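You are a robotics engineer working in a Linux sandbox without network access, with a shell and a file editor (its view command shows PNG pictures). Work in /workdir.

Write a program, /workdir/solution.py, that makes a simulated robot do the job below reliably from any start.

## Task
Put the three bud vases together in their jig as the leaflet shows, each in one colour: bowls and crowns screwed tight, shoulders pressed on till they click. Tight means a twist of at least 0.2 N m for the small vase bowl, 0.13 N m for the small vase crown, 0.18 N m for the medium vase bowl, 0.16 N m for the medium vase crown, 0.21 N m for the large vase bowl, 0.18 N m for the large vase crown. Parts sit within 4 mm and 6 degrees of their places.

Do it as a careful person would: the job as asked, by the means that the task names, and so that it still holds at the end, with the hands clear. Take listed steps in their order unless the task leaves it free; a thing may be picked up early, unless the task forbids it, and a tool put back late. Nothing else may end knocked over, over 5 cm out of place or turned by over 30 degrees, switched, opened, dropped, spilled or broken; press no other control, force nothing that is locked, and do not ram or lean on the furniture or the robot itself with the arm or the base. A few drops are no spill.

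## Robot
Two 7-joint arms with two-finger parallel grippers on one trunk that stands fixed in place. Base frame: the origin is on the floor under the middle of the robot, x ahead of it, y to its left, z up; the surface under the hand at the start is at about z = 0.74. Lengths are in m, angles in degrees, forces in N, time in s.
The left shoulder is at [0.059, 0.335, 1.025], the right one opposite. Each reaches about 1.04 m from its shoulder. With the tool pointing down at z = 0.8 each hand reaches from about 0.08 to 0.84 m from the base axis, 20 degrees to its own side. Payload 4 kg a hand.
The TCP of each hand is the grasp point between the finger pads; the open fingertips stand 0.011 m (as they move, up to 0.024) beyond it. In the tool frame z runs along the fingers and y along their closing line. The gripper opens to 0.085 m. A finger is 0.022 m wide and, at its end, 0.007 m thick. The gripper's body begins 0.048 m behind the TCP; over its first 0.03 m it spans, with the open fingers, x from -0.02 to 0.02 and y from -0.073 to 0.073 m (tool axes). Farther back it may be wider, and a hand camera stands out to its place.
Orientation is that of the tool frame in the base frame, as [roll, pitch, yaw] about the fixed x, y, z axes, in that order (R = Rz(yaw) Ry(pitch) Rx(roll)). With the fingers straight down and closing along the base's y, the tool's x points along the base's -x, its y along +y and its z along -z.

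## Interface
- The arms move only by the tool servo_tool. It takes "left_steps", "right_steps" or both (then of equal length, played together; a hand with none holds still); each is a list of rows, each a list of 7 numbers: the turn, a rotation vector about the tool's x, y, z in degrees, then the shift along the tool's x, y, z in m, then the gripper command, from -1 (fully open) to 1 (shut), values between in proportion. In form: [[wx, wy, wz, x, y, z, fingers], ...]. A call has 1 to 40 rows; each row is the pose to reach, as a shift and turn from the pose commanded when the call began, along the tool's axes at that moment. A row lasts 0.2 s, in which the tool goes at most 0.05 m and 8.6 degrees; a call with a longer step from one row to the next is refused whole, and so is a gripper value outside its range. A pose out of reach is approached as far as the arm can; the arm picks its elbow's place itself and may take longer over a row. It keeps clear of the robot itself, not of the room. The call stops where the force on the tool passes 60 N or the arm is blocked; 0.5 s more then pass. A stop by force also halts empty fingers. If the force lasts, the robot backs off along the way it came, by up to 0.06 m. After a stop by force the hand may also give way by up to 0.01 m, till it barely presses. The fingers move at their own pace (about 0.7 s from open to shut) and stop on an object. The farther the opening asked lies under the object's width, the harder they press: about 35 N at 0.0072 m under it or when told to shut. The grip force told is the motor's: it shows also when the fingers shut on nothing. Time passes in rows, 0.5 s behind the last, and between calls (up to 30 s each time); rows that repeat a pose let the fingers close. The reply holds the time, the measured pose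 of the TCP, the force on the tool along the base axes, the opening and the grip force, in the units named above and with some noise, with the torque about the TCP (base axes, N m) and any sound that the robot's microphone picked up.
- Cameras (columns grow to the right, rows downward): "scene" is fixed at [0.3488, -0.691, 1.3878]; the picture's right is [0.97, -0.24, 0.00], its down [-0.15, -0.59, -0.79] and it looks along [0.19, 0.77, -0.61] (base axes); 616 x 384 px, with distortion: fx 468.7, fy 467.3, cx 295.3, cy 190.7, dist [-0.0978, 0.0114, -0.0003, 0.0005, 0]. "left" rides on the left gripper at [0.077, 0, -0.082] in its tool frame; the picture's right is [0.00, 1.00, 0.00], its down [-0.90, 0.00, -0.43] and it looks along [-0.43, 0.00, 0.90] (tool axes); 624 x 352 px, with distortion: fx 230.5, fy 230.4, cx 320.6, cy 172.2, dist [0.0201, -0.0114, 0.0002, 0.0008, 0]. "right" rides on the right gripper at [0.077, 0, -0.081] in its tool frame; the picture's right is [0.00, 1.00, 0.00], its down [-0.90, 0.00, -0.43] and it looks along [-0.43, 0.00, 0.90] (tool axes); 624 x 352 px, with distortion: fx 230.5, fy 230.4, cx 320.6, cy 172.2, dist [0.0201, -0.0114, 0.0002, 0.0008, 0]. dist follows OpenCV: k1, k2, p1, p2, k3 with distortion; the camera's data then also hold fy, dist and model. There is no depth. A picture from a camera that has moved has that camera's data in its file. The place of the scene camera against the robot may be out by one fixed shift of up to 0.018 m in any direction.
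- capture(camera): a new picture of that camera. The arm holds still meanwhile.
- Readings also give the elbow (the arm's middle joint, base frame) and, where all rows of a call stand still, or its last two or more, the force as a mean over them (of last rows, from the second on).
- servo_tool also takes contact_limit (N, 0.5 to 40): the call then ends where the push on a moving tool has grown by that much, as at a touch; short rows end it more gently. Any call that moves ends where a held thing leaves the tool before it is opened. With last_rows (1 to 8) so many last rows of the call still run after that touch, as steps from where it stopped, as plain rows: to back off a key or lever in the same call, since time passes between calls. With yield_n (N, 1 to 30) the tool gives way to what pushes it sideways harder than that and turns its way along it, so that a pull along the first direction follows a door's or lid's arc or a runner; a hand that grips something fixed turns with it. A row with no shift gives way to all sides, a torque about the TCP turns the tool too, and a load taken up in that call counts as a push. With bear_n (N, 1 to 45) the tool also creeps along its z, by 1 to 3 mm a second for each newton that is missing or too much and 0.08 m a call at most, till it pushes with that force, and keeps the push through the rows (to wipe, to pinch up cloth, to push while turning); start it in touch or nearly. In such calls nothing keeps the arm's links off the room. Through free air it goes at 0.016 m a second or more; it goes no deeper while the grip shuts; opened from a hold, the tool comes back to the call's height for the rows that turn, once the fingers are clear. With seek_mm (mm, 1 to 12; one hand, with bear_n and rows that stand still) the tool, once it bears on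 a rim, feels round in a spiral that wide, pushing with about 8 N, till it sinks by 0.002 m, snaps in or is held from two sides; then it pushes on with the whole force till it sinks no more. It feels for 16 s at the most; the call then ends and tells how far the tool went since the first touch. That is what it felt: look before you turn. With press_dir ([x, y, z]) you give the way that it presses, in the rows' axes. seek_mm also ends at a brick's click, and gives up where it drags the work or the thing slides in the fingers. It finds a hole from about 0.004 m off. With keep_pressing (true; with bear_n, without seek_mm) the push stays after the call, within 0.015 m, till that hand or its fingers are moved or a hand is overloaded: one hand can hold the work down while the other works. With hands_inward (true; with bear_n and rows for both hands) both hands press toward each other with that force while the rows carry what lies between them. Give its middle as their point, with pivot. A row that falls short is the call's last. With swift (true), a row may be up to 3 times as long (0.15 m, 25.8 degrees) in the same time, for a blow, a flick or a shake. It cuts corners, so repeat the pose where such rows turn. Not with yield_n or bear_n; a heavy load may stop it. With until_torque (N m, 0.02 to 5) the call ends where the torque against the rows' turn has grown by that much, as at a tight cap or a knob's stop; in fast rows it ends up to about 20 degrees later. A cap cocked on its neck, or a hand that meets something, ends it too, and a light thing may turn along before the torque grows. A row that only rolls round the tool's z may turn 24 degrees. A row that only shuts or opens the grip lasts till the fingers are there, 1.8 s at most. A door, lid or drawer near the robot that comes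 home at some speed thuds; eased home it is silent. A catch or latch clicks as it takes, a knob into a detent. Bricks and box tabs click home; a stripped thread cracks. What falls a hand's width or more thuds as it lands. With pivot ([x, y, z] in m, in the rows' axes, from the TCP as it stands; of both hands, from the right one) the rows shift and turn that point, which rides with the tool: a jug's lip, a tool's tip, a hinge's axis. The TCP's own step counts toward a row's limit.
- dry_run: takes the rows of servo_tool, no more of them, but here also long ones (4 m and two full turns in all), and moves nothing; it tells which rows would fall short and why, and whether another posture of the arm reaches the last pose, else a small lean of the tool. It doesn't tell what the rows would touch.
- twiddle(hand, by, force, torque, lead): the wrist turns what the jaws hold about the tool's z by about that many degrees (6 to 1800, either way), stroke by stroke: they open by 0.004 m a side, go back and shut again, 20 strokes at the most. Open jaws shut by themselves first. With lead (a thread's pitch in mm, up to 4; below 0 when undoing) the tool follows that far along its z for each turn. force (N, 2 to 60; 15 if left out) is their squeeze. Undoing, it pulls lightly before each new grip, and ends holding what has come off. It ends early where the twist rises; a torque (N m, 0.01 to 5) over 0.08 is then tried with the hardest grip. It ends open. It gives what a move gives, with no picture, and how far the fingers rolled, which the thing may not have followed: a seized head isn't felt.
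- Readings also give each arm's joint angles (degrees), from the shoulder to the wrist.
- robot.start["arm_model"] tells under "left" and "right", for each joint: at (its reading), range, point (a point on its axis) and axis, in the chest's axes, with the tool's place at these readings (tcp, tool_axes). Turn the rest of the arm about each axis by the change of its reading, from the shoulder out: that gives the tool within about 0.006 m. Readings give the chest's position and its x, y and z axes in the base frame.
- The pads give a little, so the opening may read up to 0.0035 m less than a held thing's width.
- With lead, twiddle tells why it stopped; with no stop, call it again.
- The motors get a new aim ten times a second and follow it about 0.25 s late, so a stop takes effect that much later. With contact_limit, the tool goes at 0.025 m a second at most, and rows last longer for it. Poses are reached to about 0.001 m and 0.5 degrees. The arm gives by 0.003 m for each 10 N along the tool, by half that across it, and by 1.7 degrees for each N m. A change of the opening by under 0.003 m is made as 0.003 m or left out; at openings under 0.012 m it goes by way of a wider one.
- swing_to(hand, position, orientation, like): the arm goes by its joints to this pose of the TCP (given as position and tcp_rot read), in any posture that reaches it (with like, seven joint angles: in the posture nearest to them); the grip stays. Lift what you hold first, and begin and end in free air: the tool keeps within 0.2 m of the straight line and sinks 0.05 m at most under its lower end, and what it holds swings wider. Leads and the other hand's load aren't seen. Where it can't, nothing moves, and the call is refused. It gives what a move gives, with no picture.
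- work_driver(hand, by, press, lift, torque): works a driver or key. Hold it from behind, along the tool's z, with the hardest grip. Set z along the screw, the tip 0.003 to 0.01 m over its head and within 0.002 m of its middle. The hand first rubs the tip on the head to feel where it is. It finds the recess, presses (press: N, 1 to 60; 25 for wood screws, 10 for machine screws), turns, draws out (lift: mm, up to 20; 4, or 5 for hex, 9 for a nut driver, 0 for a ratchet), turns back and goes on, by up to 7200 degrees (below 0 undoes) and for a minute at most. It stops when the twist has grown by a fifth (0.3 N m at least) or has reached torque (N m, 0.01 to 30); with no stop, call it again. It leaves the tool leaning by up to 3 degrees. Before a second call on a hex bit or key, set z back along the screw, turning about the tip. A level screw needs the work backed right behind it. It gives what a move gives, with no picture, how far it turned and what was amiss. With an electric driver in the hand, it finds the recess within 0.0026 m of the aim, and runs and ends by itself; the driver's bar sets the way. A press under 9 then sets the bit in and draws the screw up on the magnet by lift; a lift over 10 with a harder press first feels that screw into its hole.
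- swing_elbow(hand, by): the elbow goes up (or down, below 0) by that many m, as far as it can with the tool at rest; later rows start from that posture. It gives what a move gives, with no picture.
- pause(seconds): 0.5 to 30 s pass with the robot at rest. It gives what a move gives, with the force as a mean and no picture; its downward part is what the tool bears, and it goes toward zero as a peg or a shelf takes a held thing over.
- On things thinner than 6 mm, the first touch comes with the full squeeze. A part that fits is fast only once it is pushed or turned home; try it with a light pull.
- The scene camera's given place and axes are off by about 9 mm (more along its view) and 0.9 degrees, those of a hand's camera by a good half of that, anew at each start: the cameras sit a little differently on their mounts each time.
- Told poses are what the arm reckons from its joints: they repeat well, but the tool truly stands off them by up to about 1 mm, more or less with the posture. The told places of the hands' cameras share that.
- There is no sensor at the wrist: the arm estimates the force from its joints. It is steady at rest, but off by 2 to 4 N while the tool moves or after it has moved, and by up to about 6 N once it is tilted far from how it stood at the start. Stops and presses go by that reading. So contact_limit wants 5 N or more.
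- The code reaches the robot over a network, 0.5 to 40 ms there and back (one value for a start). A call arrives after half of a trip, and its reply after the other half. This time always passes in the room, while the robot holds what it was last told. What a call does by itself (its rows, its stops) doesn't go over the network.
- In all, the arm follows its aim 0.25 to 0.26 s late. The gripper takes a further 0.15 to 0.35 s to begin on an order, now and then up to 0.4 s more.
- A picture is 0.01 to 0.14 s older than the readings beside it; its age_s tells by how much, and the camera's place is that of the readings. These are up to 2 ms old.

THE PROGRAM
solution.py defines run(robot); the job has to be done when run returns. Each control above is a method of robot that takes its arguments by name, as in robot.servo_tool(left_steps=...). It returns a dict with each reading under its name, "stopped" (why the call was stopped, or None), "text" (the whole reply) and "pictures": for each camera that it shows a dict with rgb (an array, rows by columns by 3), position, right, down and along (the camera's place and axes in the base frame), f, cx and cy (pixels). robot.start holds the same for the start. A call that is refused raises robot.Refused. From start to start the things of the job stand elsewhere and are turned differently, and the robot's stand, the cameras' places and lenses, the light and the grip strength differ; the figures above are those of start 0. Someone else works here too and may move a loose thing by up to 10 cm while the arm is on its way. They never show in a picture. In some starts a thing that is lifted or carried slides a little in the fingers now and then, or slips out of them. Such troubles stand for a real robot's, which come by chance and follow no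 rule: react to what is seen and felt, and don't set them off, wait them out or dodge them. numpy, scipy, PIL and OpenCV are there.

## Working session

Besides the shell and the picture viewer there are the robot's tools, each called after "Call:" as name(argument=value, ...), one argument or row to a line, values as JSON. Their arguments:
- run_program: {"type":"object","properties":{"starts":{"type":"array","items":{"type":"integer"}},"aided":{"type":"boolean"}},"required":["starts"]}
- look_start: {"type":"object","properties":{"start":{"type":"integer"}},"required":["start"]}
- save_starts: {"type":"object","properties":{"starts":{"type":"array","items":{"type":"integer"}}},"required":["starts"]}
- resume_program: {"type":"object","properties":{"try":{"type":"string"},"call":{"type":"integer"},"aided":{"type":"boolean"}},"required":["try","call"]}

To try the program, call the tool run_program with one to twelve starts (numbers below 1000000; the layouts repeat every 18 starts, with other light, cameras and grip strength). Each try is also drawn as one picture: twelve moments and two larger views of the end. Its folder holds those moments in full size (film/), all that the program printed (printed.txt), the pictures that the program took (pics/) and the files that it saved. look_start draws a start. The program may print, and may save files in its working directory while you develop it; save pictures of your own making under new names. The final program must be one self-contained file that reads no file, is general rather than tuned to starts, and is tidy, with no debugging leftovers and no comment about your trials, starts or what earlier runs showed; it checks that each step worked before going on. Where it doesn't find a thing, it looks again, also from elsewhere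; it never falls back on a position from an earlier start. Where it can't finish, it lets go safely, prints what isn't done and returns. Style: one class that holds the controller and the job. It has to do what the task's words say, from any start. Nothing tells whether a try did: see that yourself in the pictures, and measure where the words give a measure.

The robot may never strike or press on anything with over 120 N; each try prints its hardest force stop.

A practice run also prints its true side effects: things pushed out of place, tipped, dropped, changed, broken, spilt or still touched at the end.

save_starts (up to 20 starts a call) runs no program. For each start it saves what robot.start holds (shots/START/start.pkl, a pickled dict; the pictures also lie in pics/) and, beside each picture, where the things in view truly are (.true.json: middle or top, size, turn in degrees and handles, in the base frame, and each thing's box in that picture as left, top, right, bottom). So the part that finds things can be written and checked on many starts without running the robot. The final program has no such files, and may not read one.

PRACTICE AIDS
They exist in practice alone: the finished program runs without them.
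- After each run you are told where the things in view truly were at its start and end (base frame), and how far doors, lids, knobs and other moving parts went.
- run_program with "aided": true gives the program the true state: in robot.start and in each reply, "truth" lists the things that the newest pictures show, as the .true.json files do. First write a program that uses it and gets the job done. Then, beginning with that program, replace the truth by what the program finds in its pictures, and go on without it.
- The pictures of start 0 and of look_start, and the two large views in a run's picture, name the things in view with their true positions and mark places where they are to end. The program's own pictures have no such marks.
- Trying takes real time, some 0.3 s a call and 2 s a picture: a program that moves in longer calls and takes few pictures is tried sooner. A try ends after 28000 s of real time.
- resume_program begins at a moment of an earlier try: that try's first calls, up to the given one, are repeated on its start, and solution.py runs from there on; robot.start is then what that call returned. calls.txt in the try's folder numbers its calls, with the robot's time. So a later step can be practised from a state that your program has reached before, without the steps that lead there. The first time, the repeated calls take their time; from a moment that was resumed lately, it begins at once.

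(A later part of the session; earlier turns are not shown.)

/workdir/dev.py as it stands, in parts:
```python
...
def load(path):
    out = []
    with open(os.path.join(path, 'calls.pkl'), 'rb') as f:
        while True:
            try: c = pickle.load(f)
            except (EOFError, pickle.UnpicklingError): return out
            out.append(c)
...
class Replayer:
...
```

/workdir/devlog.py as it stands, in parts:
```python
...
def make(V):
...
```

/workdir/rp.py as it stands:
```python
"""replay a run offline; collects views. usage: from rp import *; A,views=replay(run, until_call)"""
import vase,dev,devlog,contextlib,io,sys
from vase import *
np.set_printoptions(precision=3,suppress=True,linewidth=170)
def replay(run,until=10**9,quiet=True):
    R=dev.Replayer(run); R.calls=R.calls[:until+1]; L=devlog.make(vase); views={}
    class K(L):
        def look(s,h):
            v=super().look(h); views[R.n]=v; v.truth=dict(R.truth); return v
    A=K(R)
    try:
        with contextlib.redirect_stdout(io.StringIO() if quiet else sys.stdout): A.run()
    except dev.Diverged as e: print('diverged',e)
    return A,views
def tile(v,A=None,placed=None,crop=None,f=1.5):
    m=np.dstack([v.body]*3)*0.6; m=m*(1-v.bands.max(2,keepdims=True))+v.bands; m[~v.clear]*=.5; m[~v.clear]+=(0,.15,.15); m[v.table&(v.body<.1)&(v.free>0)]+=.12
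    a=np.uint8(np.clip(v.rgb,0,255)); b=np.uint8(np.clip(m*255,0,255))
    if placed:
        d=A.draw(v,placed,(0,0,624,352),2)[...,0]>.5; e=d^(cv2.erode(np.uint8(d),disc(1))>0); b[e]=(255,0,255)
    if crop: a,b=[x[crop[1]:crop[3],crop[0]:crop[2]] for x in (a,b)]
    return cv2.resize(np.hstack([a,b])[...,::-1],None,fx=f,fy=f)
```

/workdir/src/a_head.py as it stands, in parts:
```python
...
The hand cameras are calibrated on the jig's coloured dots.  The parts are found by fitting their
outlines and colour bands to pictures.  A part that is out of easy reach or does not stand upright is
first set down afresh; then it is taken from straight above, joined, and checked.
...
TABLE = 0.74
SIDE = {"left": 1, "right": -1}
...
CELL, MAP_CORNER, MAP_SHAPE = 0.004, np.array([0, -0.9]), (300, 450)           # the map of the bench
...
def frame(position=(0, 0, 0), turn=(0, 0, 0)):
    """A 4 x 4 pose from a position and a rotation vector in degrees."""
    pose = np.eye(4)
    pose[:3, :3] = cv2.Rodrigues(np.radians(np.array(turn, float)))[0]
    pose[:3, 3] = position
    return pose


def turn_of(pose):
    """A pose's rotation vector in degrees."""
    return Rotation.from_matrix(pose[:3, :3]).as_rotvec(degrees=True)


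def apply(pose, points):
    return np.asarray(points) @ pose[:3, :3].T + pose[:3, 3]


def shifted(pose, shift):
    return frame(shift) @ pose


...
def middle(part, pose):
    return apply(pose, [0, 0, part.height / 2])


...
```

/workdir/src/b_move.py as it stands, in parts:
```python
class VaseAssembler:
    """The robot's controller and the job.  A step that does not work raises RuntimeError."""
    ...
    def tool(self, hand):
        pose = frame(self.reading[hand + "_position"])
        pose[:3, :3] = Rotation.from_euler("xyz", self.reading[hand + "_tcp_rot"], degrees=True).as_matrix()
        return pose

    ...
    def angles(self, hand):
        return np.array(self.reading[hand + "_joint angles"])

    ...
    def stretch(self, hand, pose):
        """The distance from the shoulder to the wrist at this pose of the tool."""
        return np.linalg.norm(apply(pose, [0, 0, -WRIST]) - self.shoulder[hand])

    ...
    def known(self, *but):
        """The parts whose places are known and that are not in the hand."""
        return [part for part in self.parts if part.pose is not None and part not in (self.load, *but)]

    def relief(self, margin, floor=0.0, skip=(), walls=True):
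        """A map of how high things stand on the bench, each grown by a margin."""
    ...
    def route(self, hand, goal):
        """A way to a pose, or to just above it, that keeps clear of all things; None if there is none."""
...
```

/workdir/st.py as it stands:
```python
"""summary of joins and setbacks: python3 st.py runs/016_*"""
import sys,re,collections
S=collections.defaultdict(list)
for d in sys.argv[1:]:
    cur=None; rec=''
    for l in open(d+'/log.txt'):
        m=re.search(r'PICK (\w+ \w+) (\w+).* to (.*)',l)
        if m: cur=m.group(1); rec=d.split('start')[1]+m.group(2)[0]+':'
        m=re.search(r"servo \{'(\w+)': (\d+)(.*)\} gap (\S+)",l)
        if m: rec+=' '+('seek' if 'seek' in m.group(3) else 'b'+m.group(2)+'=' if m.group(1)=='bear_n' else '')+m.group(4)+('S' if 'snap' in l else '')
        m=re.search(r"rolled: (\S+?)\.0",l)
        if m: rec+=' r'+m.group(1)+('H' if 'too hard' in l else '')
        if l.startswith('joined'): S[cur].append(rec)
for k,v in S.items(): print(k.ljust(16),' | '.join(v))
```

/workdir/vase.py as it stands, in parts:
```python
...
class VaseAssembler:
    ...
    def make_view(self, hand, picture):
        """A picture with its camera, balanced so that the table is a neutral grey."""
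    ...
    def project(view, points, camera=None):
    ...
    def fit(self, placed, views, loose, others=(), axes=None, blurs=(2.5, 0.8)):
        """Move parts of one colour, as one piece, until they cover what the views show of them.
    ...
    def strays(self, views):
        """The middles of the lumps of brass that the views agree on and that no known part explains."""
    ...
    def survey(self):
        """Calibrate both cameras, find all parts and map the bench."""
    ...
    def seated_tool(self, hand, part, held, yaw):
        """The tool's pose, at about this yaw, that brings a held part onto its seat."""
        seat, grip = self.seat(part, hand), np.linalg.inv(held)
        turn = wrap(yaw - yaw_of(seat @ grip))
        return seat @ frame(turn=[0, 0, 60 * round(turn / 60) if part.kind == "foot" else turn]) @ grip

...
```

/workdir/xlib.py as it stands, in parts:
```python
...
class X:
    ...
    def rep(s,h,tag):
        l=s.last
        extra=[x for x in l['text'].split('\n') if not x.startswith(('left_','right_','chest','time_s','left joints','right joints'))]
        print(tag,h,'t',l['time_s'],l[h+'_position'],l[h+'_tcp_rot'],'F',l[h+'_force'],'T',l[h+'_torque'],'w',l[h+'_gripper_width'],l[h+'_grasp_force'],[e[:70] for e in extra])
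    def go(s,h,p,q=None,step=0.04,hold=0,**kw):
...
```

```bash
cd /workdir
cat > t4.py <<'E'
from rp import *
import pickle,json
run=sys.argv[1]; n=int(sys.argv[2])
R=dev.Replayer(run); R.calls=R.calls[:n+1]; L=devlog.make(vase)
class Stop(BaseException): pass
class K(L):
    def recognise(s,views):
        s.views=views; raise Stop
A=K(R)
try:
    with contextlib.redirect_stdout(io.StringIO()): A.survey()
except Stop: pass
V=A.views
print(A.arm['left']['range'].tolist()); print(A.arm['left']['point'],A.arm['left']['at'])
T={k:np.array(t['centre']) for k,t in R.truth.items() if 'vase' in k}
import time; t=time.time()
lumps=A.strays(V); print(len(lumps),'lumps',time.time()-t)
for l in lumps:
    k=min(T,key=lambda k:np.linalg.norm(T[k][:2]-l[:2])); d=np.linalg.norm(T[k][:2]-l[:2])
    print(l,k if d<.03 else '-','%.3f'%d)
for k in T:
    if 'stem' in k:
        print(k,T[k]); ims=[]
        for v in V:
            px=A.project(v,T[k]); dep=(T[k]-v.camera[:3,3])@v.camera[:3,2]
            if dep>.05 and 0<=px[0]<624 and 0<=px[1]<352 and v.clear[int(px[1]),int(px[0])]:
                x,y=int(px[0]),int(px[1]); a=np.pad(tile(v,f=1),((20,20),(20,20),(0,0)))
                ims.append(cv2.resize(np.vstack([a[y:y+40,x:x+40],a[y:y+40,624+x:624+x+40]]),None,fx=2.5,fy=2.5,interpolation=cv2.INTER_CUBIC))
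        im=np.hstack(ims[:14]); im=np.pad(im,((0,4),(0,1400-im.shape[1]),(0,0))); T.setdefault; globals().setdefault('rows',[]).append(im)
cv2.imwrite(sys.argv[3],np.vstack(rows))
E
python3 t4.py runs/016_start12 50 v/a.png; python3 t4.py runs/016_start3 50 v/b.png | tail -n +10; python3 -c "
import cv2,numpy as np; cv2.imwrite('v/a.png',np.vstack([cv2.imread('v/a.png'),cv2.imread('v/b.png')]))"
```

```text
[[-175.0, 175.0], [-126.0, 126.0], [-175.0, 175.0], [2.0, 145.0], [-175.0, 175.0], [-117.0, 117.0], [-175.0, 175.0]]
[[ 0.06   0.33  -0.128]
 [ 0.062  0.335  0.   ]
 [ 0.166  0.289  0.178]
 [ 0.267  0.232  0.353]
 [ 0.457  0.293  0.293]
 [ 0.553  0.327  0.264]
 [ 0.553  0.327  0.096]] [  27.15   32.32   44.7    83.21  -23.03   73.84 -160.53]
37 lumps 0.2960777282714844
[ 0.785 -0.24   0.76 ] large vase bowl 0.008
[0.689 0.282 0.758] large vase shoulder 0.003
[0.616 0.396 0.758] large vase foot 0.006
[ 0.39  -0.178  0.761] medium vase bowl 0.004
[0.454 0.257 0.756] medium vase shoulder 0.001
[ 0.497 -0.115  0.762] small vase bowl 0.001
[0.557 0.307 0.755] medium vase foot 0.003
[0.725 0.191 0.763] large vase crown 0.001
[ 0.498 -0.2    0.755] small vase shoulder 0.002
[ 0.854 -0.134  0.762] medium vase crown 0.001
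[0.366 0.338 0.755] small vase foot 0.001
[0.437 0.689 0.761] - 0.337
[0.56 0.69 0.76] - 0.293
[0.444 0.102 0.761] small vase crown 0.001
[0.229 0.552 0.763] - 0.254
[0.489 0.694 0.764] - 0.317
[0.609 0.428 0.753] large vase foot 0.026
[ 0.771 -0.211  0.769] large vase bowl 0.025
[0.731 0.042 0.756] large vase stem 0.001
[ 0.463 -0.514  0.757] - 0.314
[ 0.516 -0.512  0.759] - 0.310
[0.697 0.353 0.754] medium vase stem 0.000
[0.231 0.605 0.758] - 0.299
[ 0.701 -0.514  0.758] - 0.291
[0.711 0.305 0.749] large vase shoulder 0.029
[ 0.815 -0.252  0.746] - 0.039
[0.243 0.525 0.768] - 0.223
[0.52  0.685 0.769] - 0.299
[ 0.654 -0.124  0.752] small vase stem 0.001
[ 0.419 -0.168  0.769] medium vase bowl 0.026
[ 0.881 -0.144  0.746] medium vase crown 0.029
[0.553 0.335 0.748] medium vase foot 0.027
[ 0.549 -0.502  0.77 ] - 0.304
[ 1.034 -0.231  0.767] - 0.204
[ 1.052 -0.3    0.751] - 0.258
[ 1.05  -0.261  0.755] - 0.234
[1.04  0.692 0.759] - 0.482
small vase stem [ 0.654 -0.125  0.75 ]
medium vase stem [0.697 0.353 0.751]
large vase stem [0.732 0.042 0.753]
[ 0.4   -0.152  0.758] large vase shoulder 0.002
[ 0.724 -0.182  0.761] large vase bowl 0.002
[0.512 0.43  0.758] medium vase foot 0.006
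[ 0.555 -0.231  0.762] medium vase bowl 0.001
[0.391 0.064 0.757] large vase foot 0.003
[0.663 0.022 0.756] medium vase shoulder 0.002
[0.537 0.636 0.759] - 0.177
[ 0.397 -0.251  0.761] small vase bowl 0.001
[0.697 0.291 0.762] large vase crown 0.005
[ 0.639 -0.304  0.756] small vase shoulder 0.003
[ 0.839 -0.278  0.762] medium vase crown 0.002
[0.532 0.239 0.755] small vase foot 0.002
[0.662 0.636 0.759] - 0.163
[0.649 0.151 0.761] small vase crown 0.001
[0.494 0.633 0.759] - 0.198
[0.576 0.628 0.758] - 0.155
[0.987 0.632 0.758] - 0.399
[0.424 0.641 0.762] - 0.224
[0.991 0.335 0.759] - 0.300
[ 0.483 -0.56   0.759] - 0.300
[ 0.644 -0.562  0.758] - 0.256
[ 0.412 -0.561  0.758] - 0.311
[0.618 0.479 0.756] medium vase stem 0.001
[ 0.447 -0.563  0.757] - 0.316
[0.991 0.476 0.759] - 0.352
[ 0.728 -0.074  0.757] large vase stem 0.001
[0.993 0.531 0.759] - 0.378
[0.266 0.628 0.755] - 0.312
[0.618 0.647 0.764] - 0.168
[0.461 0.639 0.762] - 0.210
[0.997 0.404 0.758] - 0.325
[0.971 0.596 0.769] - 0.371
[0.731 0.118 0.753] small vase stem 0.002
[0.937 0.631 0.758] - 0.353
[0.363 0.06  0.748] large vase foot 0.026
[0.483 0.441 0.752] - 0.030
[0.891 0.629 0.751] - 0.311
[0.411 0.613 0.767] - 0.205
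[0.998 0.366 0.759] - 0.313
[0.645 0.611 0.772] - 0.134
small vase stem [0.732 0.117 0.75 ]
medium vase stem [0.619 0.479 0.751]
large vase stem [ 0.728 -0.074  0.753]
```

View /workdir/v/a.png

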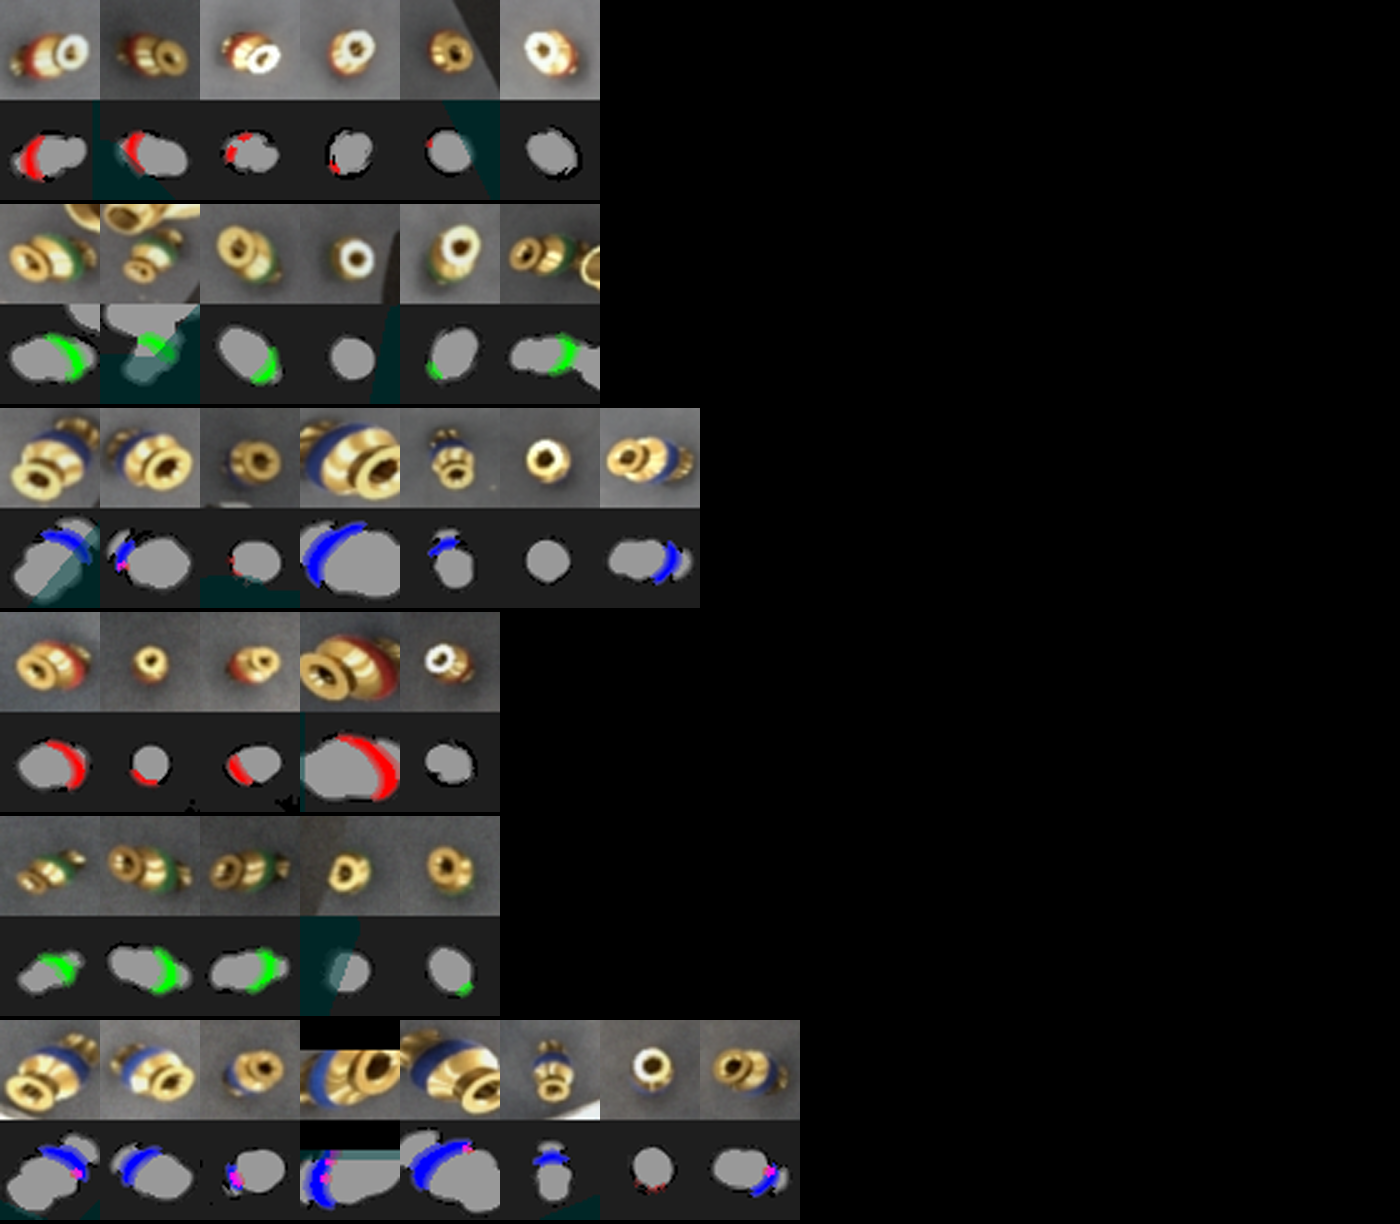

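```bash
cd /workdir && cat > t5.py <<'E'
from rp import *
import pickle
ims=[]
for k,n in ((1,50),(5,50)):
    A,views=replay('runs/016_start%d'%k,n)
    m=np.zeros(MAP_SHAPE+(3,),np.uint8); m[A.bench>.5]=(90,90,90); m[A.bench<-.5]=(0,0,110); m[A.blocked]+=np.uint8((110,0,0)); m[A.relief(0,walls=False)>TABLE]=(0,200,255)
    ims.append(cv2.resize(m[::-1,::-1][:260,40:400],None,fx=2,fy=2,interpolation=cv2.INTER_NEAREST))
    if k==1: vs=[v for v in views.values()]
    S={a:getattr(A,a) for a in ('jig','mount','parts','bench','blocked','wall','field','busy','reading','opening')}; S['start']={k:v for k,v in A.robot.start.items() if k!='pictures'}
    pickle.dump(S,open('v/state%d.pkl'%k,'wb'))
sel=[np.uint8(np.clip(v.rgb,0,255))[...,::-1] for v in (vs[7],vs[8])]
cv2.imwrite('v/a.png',np.vstack([np.hstack(ims),cv2.resize(np.hstack(sel),(1440,406))]))
E
python3 t5.py
```

```text
diverged 51 swing_to
diverged 51 servo_tool
```

View /workdir/v/a.png

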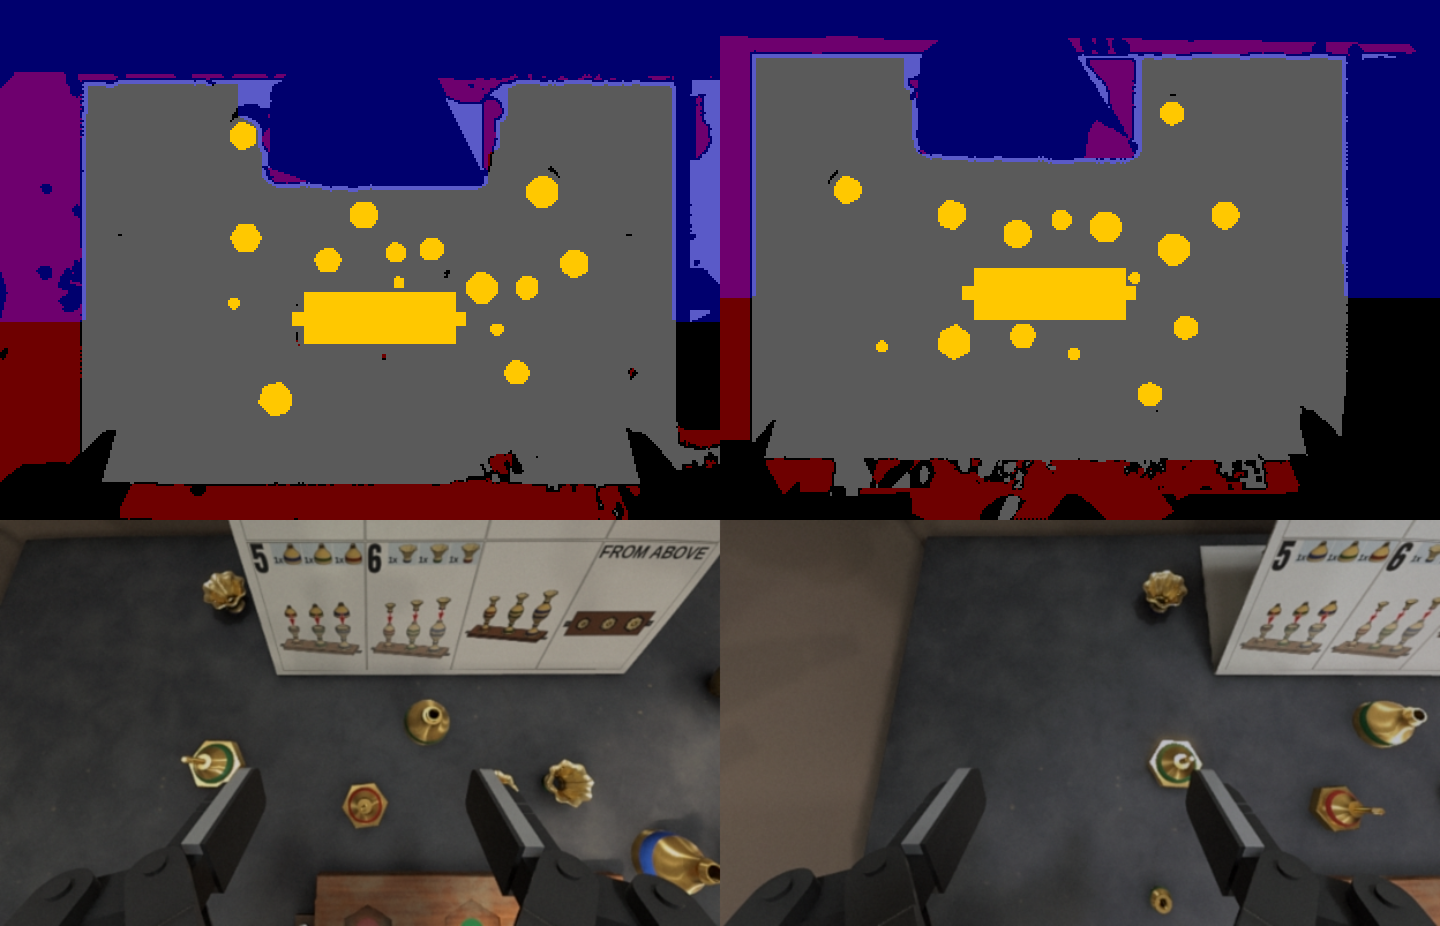

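```bash
cd /workdir && cat > grab.py <<'E'
"""Pull the survey state and the in-hand views out of recorded runs (must be run with the code that made them)."""
from rp import *
import pickle
for run in sys.argv[1:]:
    R=dev.Replayer(run); L=devlog.make(vase); out=[]; S={}
    class K(L):
        def survey(s):
            super().survey()
            S.update({a:pickle.loads(pickle.dumps(getattr(s,a))) for a in ('jig','mount','parts','bench','blocked','wall','field','busy','reading','opening')}); S['start']={k:v for k,v in R.start.items() if k!='pictures'}
        def look(s,h):
            v=super().look(h)
            if S: out.append(dict(n=R.n,hand=h,tool=v.tool,width=v.width,load=s.load and s.parts.index(s.load) if s.load is None else [p.name for p in s.parts].index(s.load.name),held=s.load and s.load.held,opening=s.opening[h],poses=[p.pose for p in s.parts],truth={k:t for k,t in R.truth.items() if 'vase' in k},pic=R.calls[R.n][2]['pictures'][h]))
            return v
    A=K(R)
    try:
        with contextlib.redirect_stdout(io.StringIO()): A.run()
    except BaseException as e: print('ended',repr(e))
    print(run,len(out)); pickle.dump((S,out),open('v/g_'+run.split('/')[1]+'.pkl','wb'))
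E
sed -i "s/load=s.load and s.parts.index(s.load) if s.load is None else \[p.name for p in s.parts\].index(s.load.name)/load=s.load and s.load.name/" grab.py
(python3 grab.py runs/016_start0 runs/016_start1 runs/016_start5 &  python3 grab.py runs/016_start3 runs/016_start13; wait); python3 -c "
import pickle; S,o=pickle.load(open('v/g_016_start1.pkl','rb'))
print([x for x in o if x['n']==482][0]['truth']['medium vase crown']); print(o[-1]['truth']['medium vase crown'])"; cp vase.py v/vase_016.py
```

```text
runs/016_start0 124
ended Cut('cut off')
runs/016_start1 133
runs/016_start5 10
runs/016_start3 130
runs/016_start13 120
{'name': 'medium vase crown', 'centre': [0.496, -0.021, 0.917], 'size': [0.043, 0.043, 0.03], 'yaw': -14.0, 'tilt': 6, 'foot_top_z': [0.899, 0.935]}
{'name': 'medium vase crown', 'centre': [0.562, -0.02, 0.893], 'size': [0.043, 0.043, 0.03], 'yaw': -164.0, 'tilt': 0, 'foot_top_z': [0.877, 0.908]}
```

```bash
cd /workdir && cat > gl.py <<'E'
from rp import *
import pickle,glob
def state(S):
    R=SimpleNamespace(start=S['start']); A=VaseAssembler(R)
    for a,v in S.items():
        if a not in('start','parts'): setattr(A,a,v)
    for p,q in zip(A.parts,S['parts']): p.pose=q.pose
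    return A
def view(A,o):
    for p,pose in zip(A.parts,o['poses']): p.pose=pose
    A.load=next((p for p in A.parts if p.name==o['load']),None)
    if A.load: A.load.held=o['held']
    h=o['hand']; A.reading=dict(A.reading); A.reading[h+'_position']=o['tool'][:3,3]; A.reading[h+'_tcp_rot']=Rotation.from_matrix(o['tool'][:3,:3]).as_euler('xyz',degrees=True); A.reading[h+'_gripper_width']=o['width']
    return A.make_view(h,{**o['pic'],'rgb':cv2.imdecode(o['pic']['rgb'],1)})
def carries(pat):
    for f in sorted(glob.glob(pat)):
        S,O=pickle.load(open(f,'rb')); A=state(S)
        for i,o in enumerate(O[1:-1],1):
            if o['load'] and not O[i-1]['load'] and O[i+1]['load']: yield f[-12:-4].split('start')[-1],A,O[i-1],o,O[i+1]
E
cat > t6.py <<'E'
from gl import *
ims=[]
for k,A,r,a,b in carries('v/g_016*'):
    name=a['load']; part=next(p for p in A.parts if p.name==name); res=[]; tr=[]; vs=[]
    for o in (r,a,b):
        v=view(A,o); pose=v.tool@a['held']; vs.append((v,pose))
        m,l=A.fit([(part,pose)],[v],[3,2,3,0,8,0],A.known(part),v.tool,blurs=(1.5,0.8))
        res.append(np.linalg.inv(v.tool)@m@pose); tr.append(apply(np.linalg.inv(v.tool),o['truth'][name]['centre'])*1000)
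    s=''
    for j in (1,2):
        d=res[j]@np.linalg.inv(res[0]); sh=(middle(part,res[j])-middle(part,res[0]))*1000
        s+=' | %4.1f %4.1f %4.1f p%5.1f'%(*sh,turn_of(d)[1])
    t=tr[1]-tr[0]; tl=a['truth'][name]['tilt']; slid=abs(t[2])>1.5 or tl>1
    print(k.rjust(2),name.replace(' vase','').ljust(16),'true %4.1f %4.1f %4.1f t%d'%(*t,tl),s,'  <<<<' if slid else '')
    if slid: ims.append(np.hstack([tile(v,A,[(part,pose)],crop=(230,120,410,310),f=1.3) for v,pose in vs]))
cv2.imwrite('v/a.png',np.vstack(ims))
E
python3 t6.py | sort -k3,3 -k2,2
```

```text
 0 large bowl       true -0.4  0.1 -0.6 t0  | -6.2 -0.1  5.2 p -7.5 | -6.2  0.1  5.8 p-10.8 
 1 large bowl       true -0.1 -0.3 -0.4 t0  | -4.2 -0.2  3.7 p -6.9 | -3.1  0.3  2.6 p -4.5 
 1 large bowl       true -0.1 -1.0  0.9 t4  | -3.7 -0.5  4.4 p -5.9 | -3.0 -0.8  3.4 p -4.1   <<<<
 3 large bowl       true  0.3  1.1 -0.1 t0  | -6.5 -0.2  5.8 p -7.8 | -5.9 -0.2  4.8 p -6.9 
13 large bowl       true -0.0  0.3 -0.9 t0  | -3.1 -1.0  2.6 p -4.5 | -2.1 -0.7  2.1 p -1.9 
 0 medium bowl      true  0.1  0.3 -0.0 t1  | -0.9 -0.5  1.0 p -5.2 | -2.2  1.1  2.6 p -3.6 
 1 medium bowl      true -0.2 -0.6 -0.4 t0  | -3.6  0.1  2.6 p-10.1 | -4.7  0.1  3.6 p -5.8 
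 3 medium bowl      true  0.2  0.6 -0.3 t0  | -1.6  0.5  1.8 p -4.4 | -0.5  0.4  0.0 p -1.3 
13 medium bowl      true -0.7 -0.3  0.3 t1  | -3.3 -0.5  2.6 p -7.0 | -3.4  0.3  2.7 p -3.8 
 0 small bowl       true -0.6  1.2 -1.0 t4  |  0.4 -0.6 -1.2 p  0.0 | -2.3 -0.3  1.3 p -2.6   <<<<
 1 small bowl       true  0.3  0.1  0.4 t0  |  0.6  0.4 -1.0 p -0.0 | -2.6 -0.2  2.1 p -4.5 
 3 small bowl       true  0.1 -0.4  0.5 t1  |  0.3 -0.2 -0.4 p  0.2 | -7.2  0.0  5.8 p -6.4 
13 small bowl       true -1.0 -0.9  0.2 t0  | -1.1 -0.2  0.9 p -1.1 | -7.0 -0.4  6.6 p -6.1 
 0 large crown      true -0.5 -0.0  0.3 t0  |  1.9  0.1 -1.8 p  3.8 | -0.4 -0.2  0.8 p  1.6 
 3 large crown      true -0.5  0.0  0.1 t0  | -1.1  0.9  0.9 p  1.1 |  0.4  0.7 -0.6 p  4.5 
13 large crown      true  0.4 -0.7 -0.3 t0  | -0.4 -0.2 -1.1 p  0.5 |  0.1 -0.5 -0.8 p -0.2 
 0 medium crown     true  0.1 -0.3 -0.6 t0  |  0.9 -0.4 -0.7 p  1.1 |  0.5 -0.1  0.1 p  0.7 
 1 medium crown     true -0.1 -1.6 -2.2 t6  |  0.1 -1.1 -1.1 p  0.5 | -3.0 -0.6  1.8 p -4.1   <<<<
 3 medium crown     true  0.4 -0.6 -0.8 t1  |  0.6 -0.1 -0.8 p  1.4 |  1.1 -0.1 -1.8 p  1.1 
13 medium crown     true  0.2 -0.2 -0.2 t0  | -0.1 -0.6  0.2 p  0.1 |  0.4 -0.7  0.6 p -1.2 
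 0 small crown      true  0.3 -0.9  0.4 t0  |  0.9 -0.6 -0.4 p  2.8 |  0.5 -0.5 -1.1 p  2.1 
 1 small crown      true  0.1  0.5 -0.4 t3  | -1.7  0.8  1.3 p -1.4 | -1.5  0.3  1.2 p -1.1   <<<<
 3 small crown      true -0.4 -0.0  0.6 t2  | -1.6 -0.7  2.2 p -0.8 | -1.2 -0.2  1.8 p -0.4   <<<<
13 small crown      true -0.3 -0.4  0.3 t1  |  0.5  0.1 -0.0 p  1.3 | -0.5 -0.1  0.2 p -0.2 
 0 large foot       true  0.1 -0.6  5.5 t0  | -0.3  0.4  4.3 p  3.2 |  0.3  0.3  5.8 p -3.3   <<<<
 0 large foot       true  0.2  0.2 -0.2 t0  | -0.8 -0.6  1.7 p  0.7 |  0.3 -0.9  2.7 p -5.9 
 1 large foot       true  0.3  0.3 -0.0 t0  | -0.1 -0.4 -0.3 p  1.0 |  1.1 -0.4  2.4 p -9.1 
 3 large foot       true -0.1  0.6  0.1 t0  |  0.4 -0.6 -2.3 p -0.3 |  2.9 -0.5 -1.3 p -9.7 
13 large foot       true  0.4 -0.9 -0.1 t0  |  0.6 -0.2 -0.9 p -0.6 |  1.3  0.4  4.5 p-11.6 
 0 medium foot      true -0.7  0.9  0.3 t0  |  0.1  0.7 -1.1 p  0.1 |  1.5  0.7 -1.7 p -6.9 
 1 medium foot      true -0.2  0.7  0.1 t0  | -0.8 -0.6  0.3 p  1.3 |  1.3  0.1  1.5 p-11.8 
 3 medium foot      true -0.4 -0.7 -0.0 t0  | -0.4 -0.5 -0.2 p  2.6 | -0.1  0.2  2.2 p -5.3 
13 medium foot      true -0.6 -0.3 -0.1 t0  |  0.6 -0.3 -0.2 p -0.5 |  1.8 -0.1  2.4 p-12.5 
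 0 small foot       true -0.1 -0.4  0.9 t0  |  0.1 -0.4  0.7 p  1.0 |  1.2 -0.5  2.1 p-12.4 
 1 small foot       true -0.4  0.1  0.2 t0  | -0.0 -0.3 -0.0 p -2.0 |  0.3 -0.1  3.0 p-14.6 
 3 small foot       true -0.5  0.0  0.7 t0  |  0.2 -0.4  0.3 p -0.4 |  1.2  0.3  0.8 p-12.8 
 5 small foot       true  1.1  0.1  0.2 t0  | -0.6 -0.4  1.0 p  0.3 | -0.4 -0.5  1.7 p -5.8 
13 small foot       true -0.2  0.8  0.3 t0  |  0.2 -0.1 -0.3 p -1.0 |  0.0  0.0  2.1 p-10.9 
 0 large shoulder   true -0.9  0.6 -0.3 t0  |  0.2  0.6 -0.3 p  0.7 | -0.5  0.4  0.5 p  0.4 
 1 large shoulder   true -0.0  0.1 -0.6 t0  |  0.5 -0.3 -0.7 p -0.4 |  0.1 -0.2 -0.2 p -0.8 
 3 large shoulder   true -0.5  0.5 -0.3 t0  |  0.1  0.3 -0.2 p  0.3 | -0.8  0.3  0.6 p -0.9 
13 large shoulder   true  1.6  0.1  0.0 t0  |  0.2 -0.5 -0.1 p -0.9 | -0.1 -0.8  0.3 p  0.8 
 0 medium shoulder  true  0.1  0.2  0.3 t0  | -0.3 -0.3 -0.0 p -0.5 | -0.1 -0.4  0.1 p -0.0 
 1 medium shoulder  true  0.1  0.2  0.5 t0  | -0.4 -0.1  0.7 p  0.1 |  0.1  0.5 -0.3 p -1.6 
 3 medium shoulder  true -0.6  0.0  0.6 t0  | -0.3 -1.2  0.6 p -0.3 | -0.7 -0.8  0.9 p -1.2 
13 medium shoulder  true  0.1  0.7 -0.3 t0  | -0.4 -0.1  0.3 p  0.4 |  0.3  0.0  0.1 p -0.1 
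 0 small shoulder   true  1.0  0.2  0.4 t0  | -0.3 -0.7  0.9 p  0.0 | -0.3 -0.6  0.7 p -0.6 
 1 small shoulder   true -0.4 -0.1 -0.8 t0  |  0.4  0.0 -0.5 p  0.2 | -0.1 -0.1 -0.0 p -0.3 
 3 small shoulder   true  0.1  0.6 -0.3 t0  |  0.5 -0.1 -0.6 p -0.0 | -0.3  0.2 -0.5 p -0.4 
13 small shoulder   true -0.1  0.1 -0.3 t0  | -0.4 -0.4  0.7 p -0.1 | -0.0 -0.1 -0.1 p -0.1 
 0 large stem       true -0.6 -0.1 -0.8 t0  | -0.7 -0.1  0.4 p  1.3 | -1.9 -0.2  0.6 p -7.5 
 1 large stem       true -0.1 -0.0  0.5 t0  | -0.4  1.0  0.8 p  1.1 | -0.4  0.9 -0.4 p -9.2 
 3 large stem       true  0.5  0.2  0.0 t0  | -0.3 -0.4 -0.4 p -1.0 | -0.8 -0.1  0.1 p -8.3 
13 large stem       true -0.4  0.4  0.5 t1  |  0.3 -0.1 -0.0 p  0.9 | -1.0 -0.0  0.2 p -5.8 
 0 medium stem      true  0.3 -0.4 -0.1 t0  |  0.5 -0.0 -0.5 p  1.8 | -0.2  0.4 -0.4 p -3.8 
 1 medium stem      true  0.4  0.2 -0.4 t0  | -0.1 -0.1 -0.1 p -0.5 | -0.2 -0.3 -0.8 p -6.5 
 3 medium stem      true -0.3 -0.4 -0.7 t0  | -0.4  0.1  1.2 p  1.9 | -1.0  0.3  0.3 p -2.0 
13 medium stem      true -0.2  0.3 -0.6 t0  | -0.6 -0.2  1.2 p  0.5 | -0.8 -0.1  1.4 p -4.1 
 0 small stem       true  0.1  0.0 -0.2 t1  | -2.1  0.7  0.9 p -1.8 | -3.1  0.3  1.2 p -8.1 
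 1 small stem       true  0.5 -0.1  0.0 t3  |  0.1 -0.2 -1.3 p  0.1 | -0.8  0.1 -0.9 p -7.0   <<<<
 3 small stem       true  0.5 -0.2  0.1 t0  | -0.8 -0.9  0.6 p -0.4 | -4.1  0.7  0.8 p-18.3 
13 small stem       true -0.3 -0.2  0.5 t0  |  0.8 -0.2 -1.1 p  1.8 | -0.0 -0.3 -1.1 p -6.4 
```

View /workdir/v/a.png

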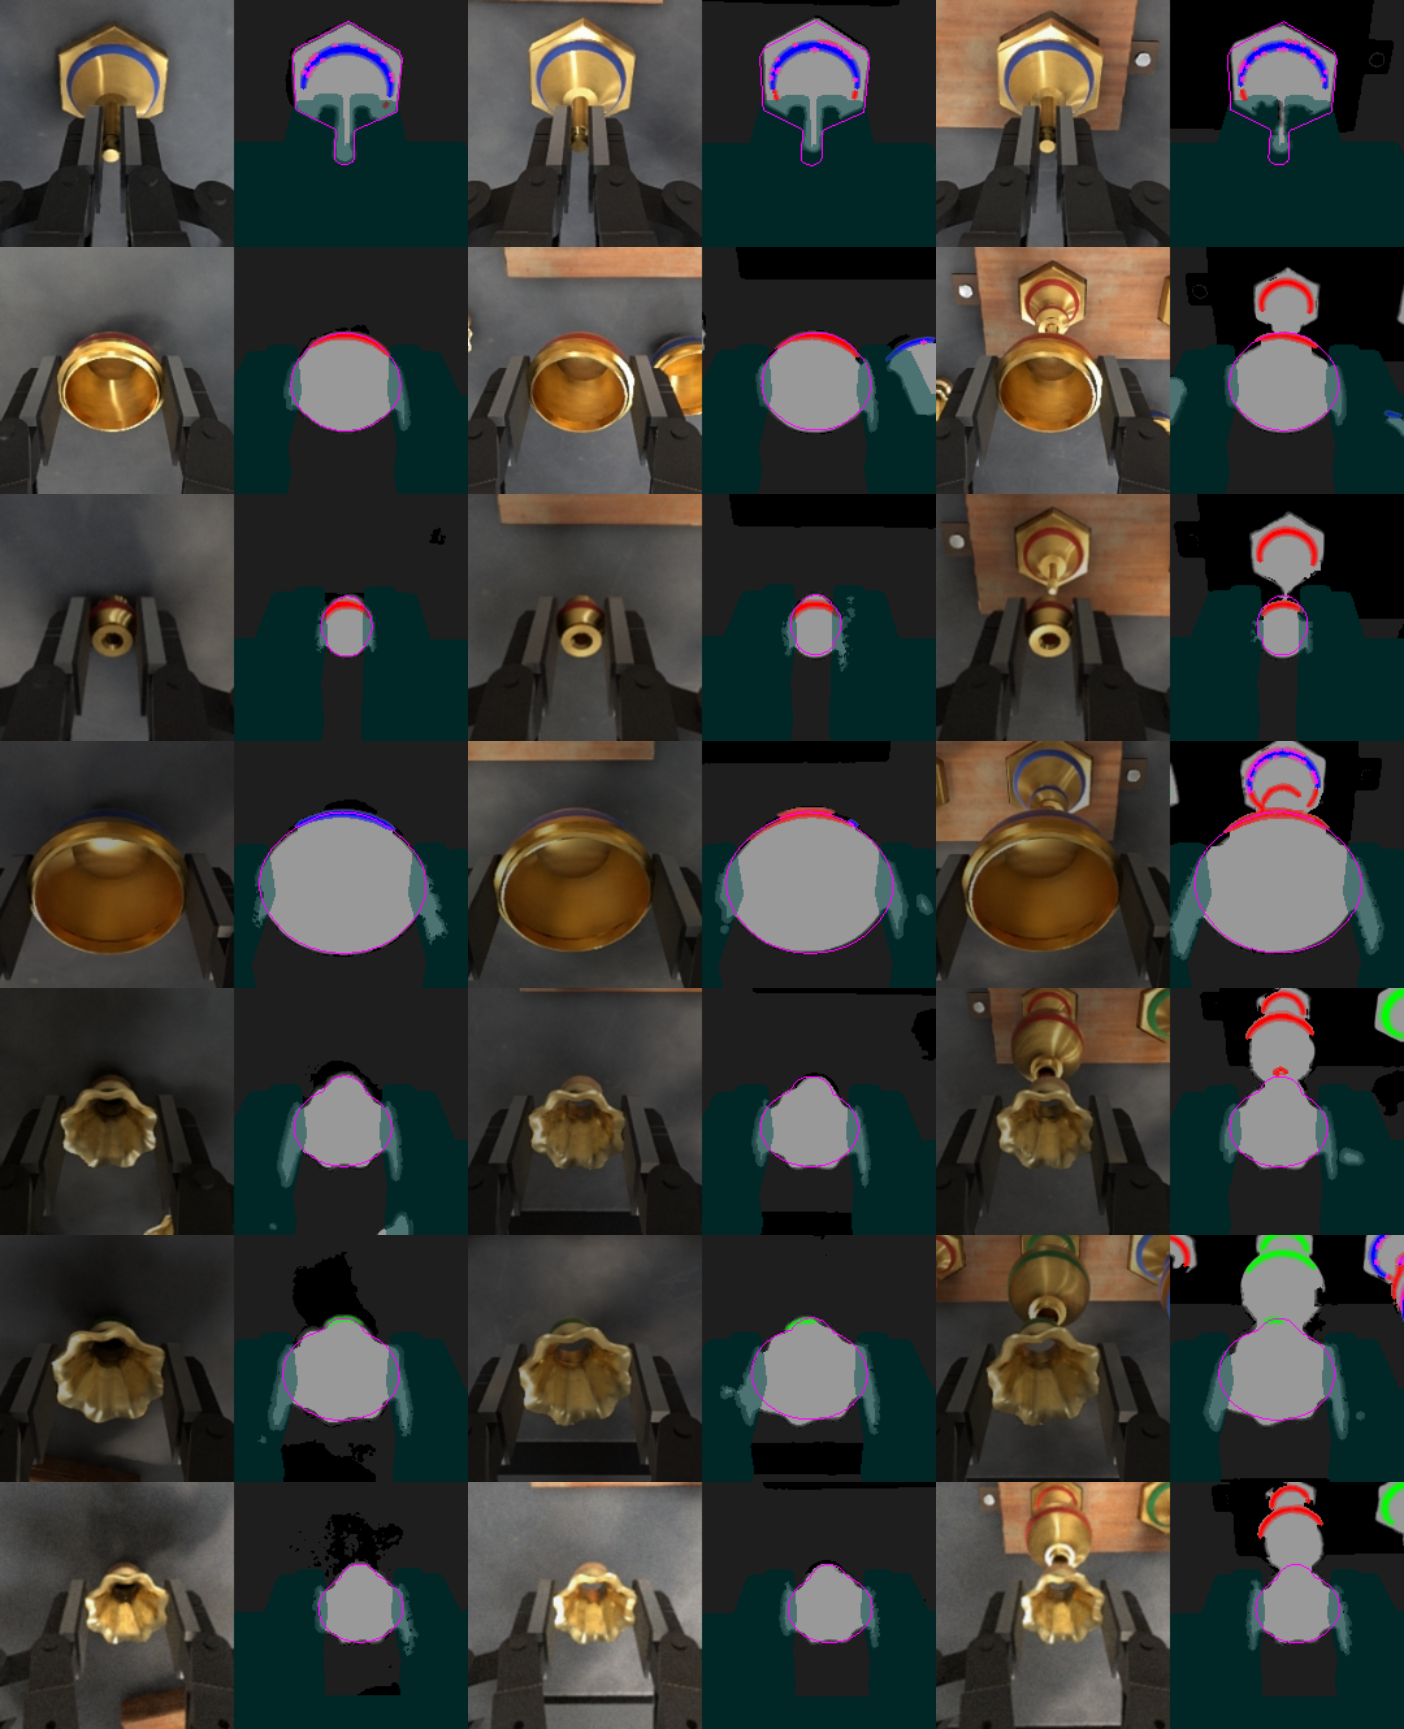

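```bash
cd /workdir && cat > t7.py <<'E'
from rp import *
A,views=replay('runs/016_start5',82)
h='left'; part=A.load; print(part.name,A.angles(h),A.stretch(h,A.tool(h)))
goal=shifted(A.seated_tool(h,part,part.held,0),[0,0,.022])@frame([-.09,0,0])
of=A.follow
def f(hand,way,angles=None):
    print('way z',np.round([p[2,3] for p in way],3)[:12],'stretch',np.round([A.stretch(h,p) for p in way],3)[:6])
    for n in range(1,len(way)):
        q=of(hand,way[:n])
        print('   ',n,None if q is None else q.round(0))
        if q is None: break
    return of(hand,way,angles)
A.follow=f
A.route(h,goal)
import dev
for k in (0,1,3,5,12,13):
    print(k,[max([r[h+'_grasp_force'] for n,kw,r,dt in dev.load('runs/016_start%d'%k) if n=='servo_tool' and not isinstance(r,str)]) for h in SIDE])
E
python3 t7.py | tail -22
```

```text
way z [0.844 0.884 0.923 0.962 0.962 0.924 0.885 0.885 0.885 0.885 0.885 0.885] stretch [0.724 0.732 0.742 0.754 0.736 0.715]
    1 [  2.  71. -13.  21.  12.  89.  -2.]
    2 [  3.  72. -13.  12.  12.  97.  -1.]
    3 None
way z [0.844 0.884 0.923 0.962 0.962 0.923 0.885 0.885 0.885 0.885 0.885 0.885] stretch [0.724 0.732 0.742 0.754 0.745 0.729]
    1 [  2.  71. -13.  21.  12.  89.  -2.]
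    2 [  3.  72. -13.  12.  12.  97.  -1.]
    3 None
way z [0.844 0.884 0.923 0.962 0.962 0.929 0.897 0.864 0.864 0.864 0.864 0.864] stretch [0.724 0.732 0.742 0.754 0.751 0.739]
    1 [  2.  71. -13.  21.  12.  89.  -2.]
    2 [  3.  72. -13.  12.  12.  97.  -1.]
    3 None
way z [0.844 0.884 0.923 0.962 0.962 0.925 0.888 0.888 0.888 0.888 0.888 0.888] stretch [0.724 0.732 0.742 0.754 0.736 0.715]
    1 [  2.  71. -13.  21.  12.  89.  -2.]
    2 [  3.  72. -13.  12.  12.  97.  -1.]
    3 None
0 [35.4, 35.4]
1 [31.3, 31.5]
3 [33.6, 33.3]
5 [42.4, 0.2]
12 [0.2, 0.2]
13 [31.3, 31.5]
```

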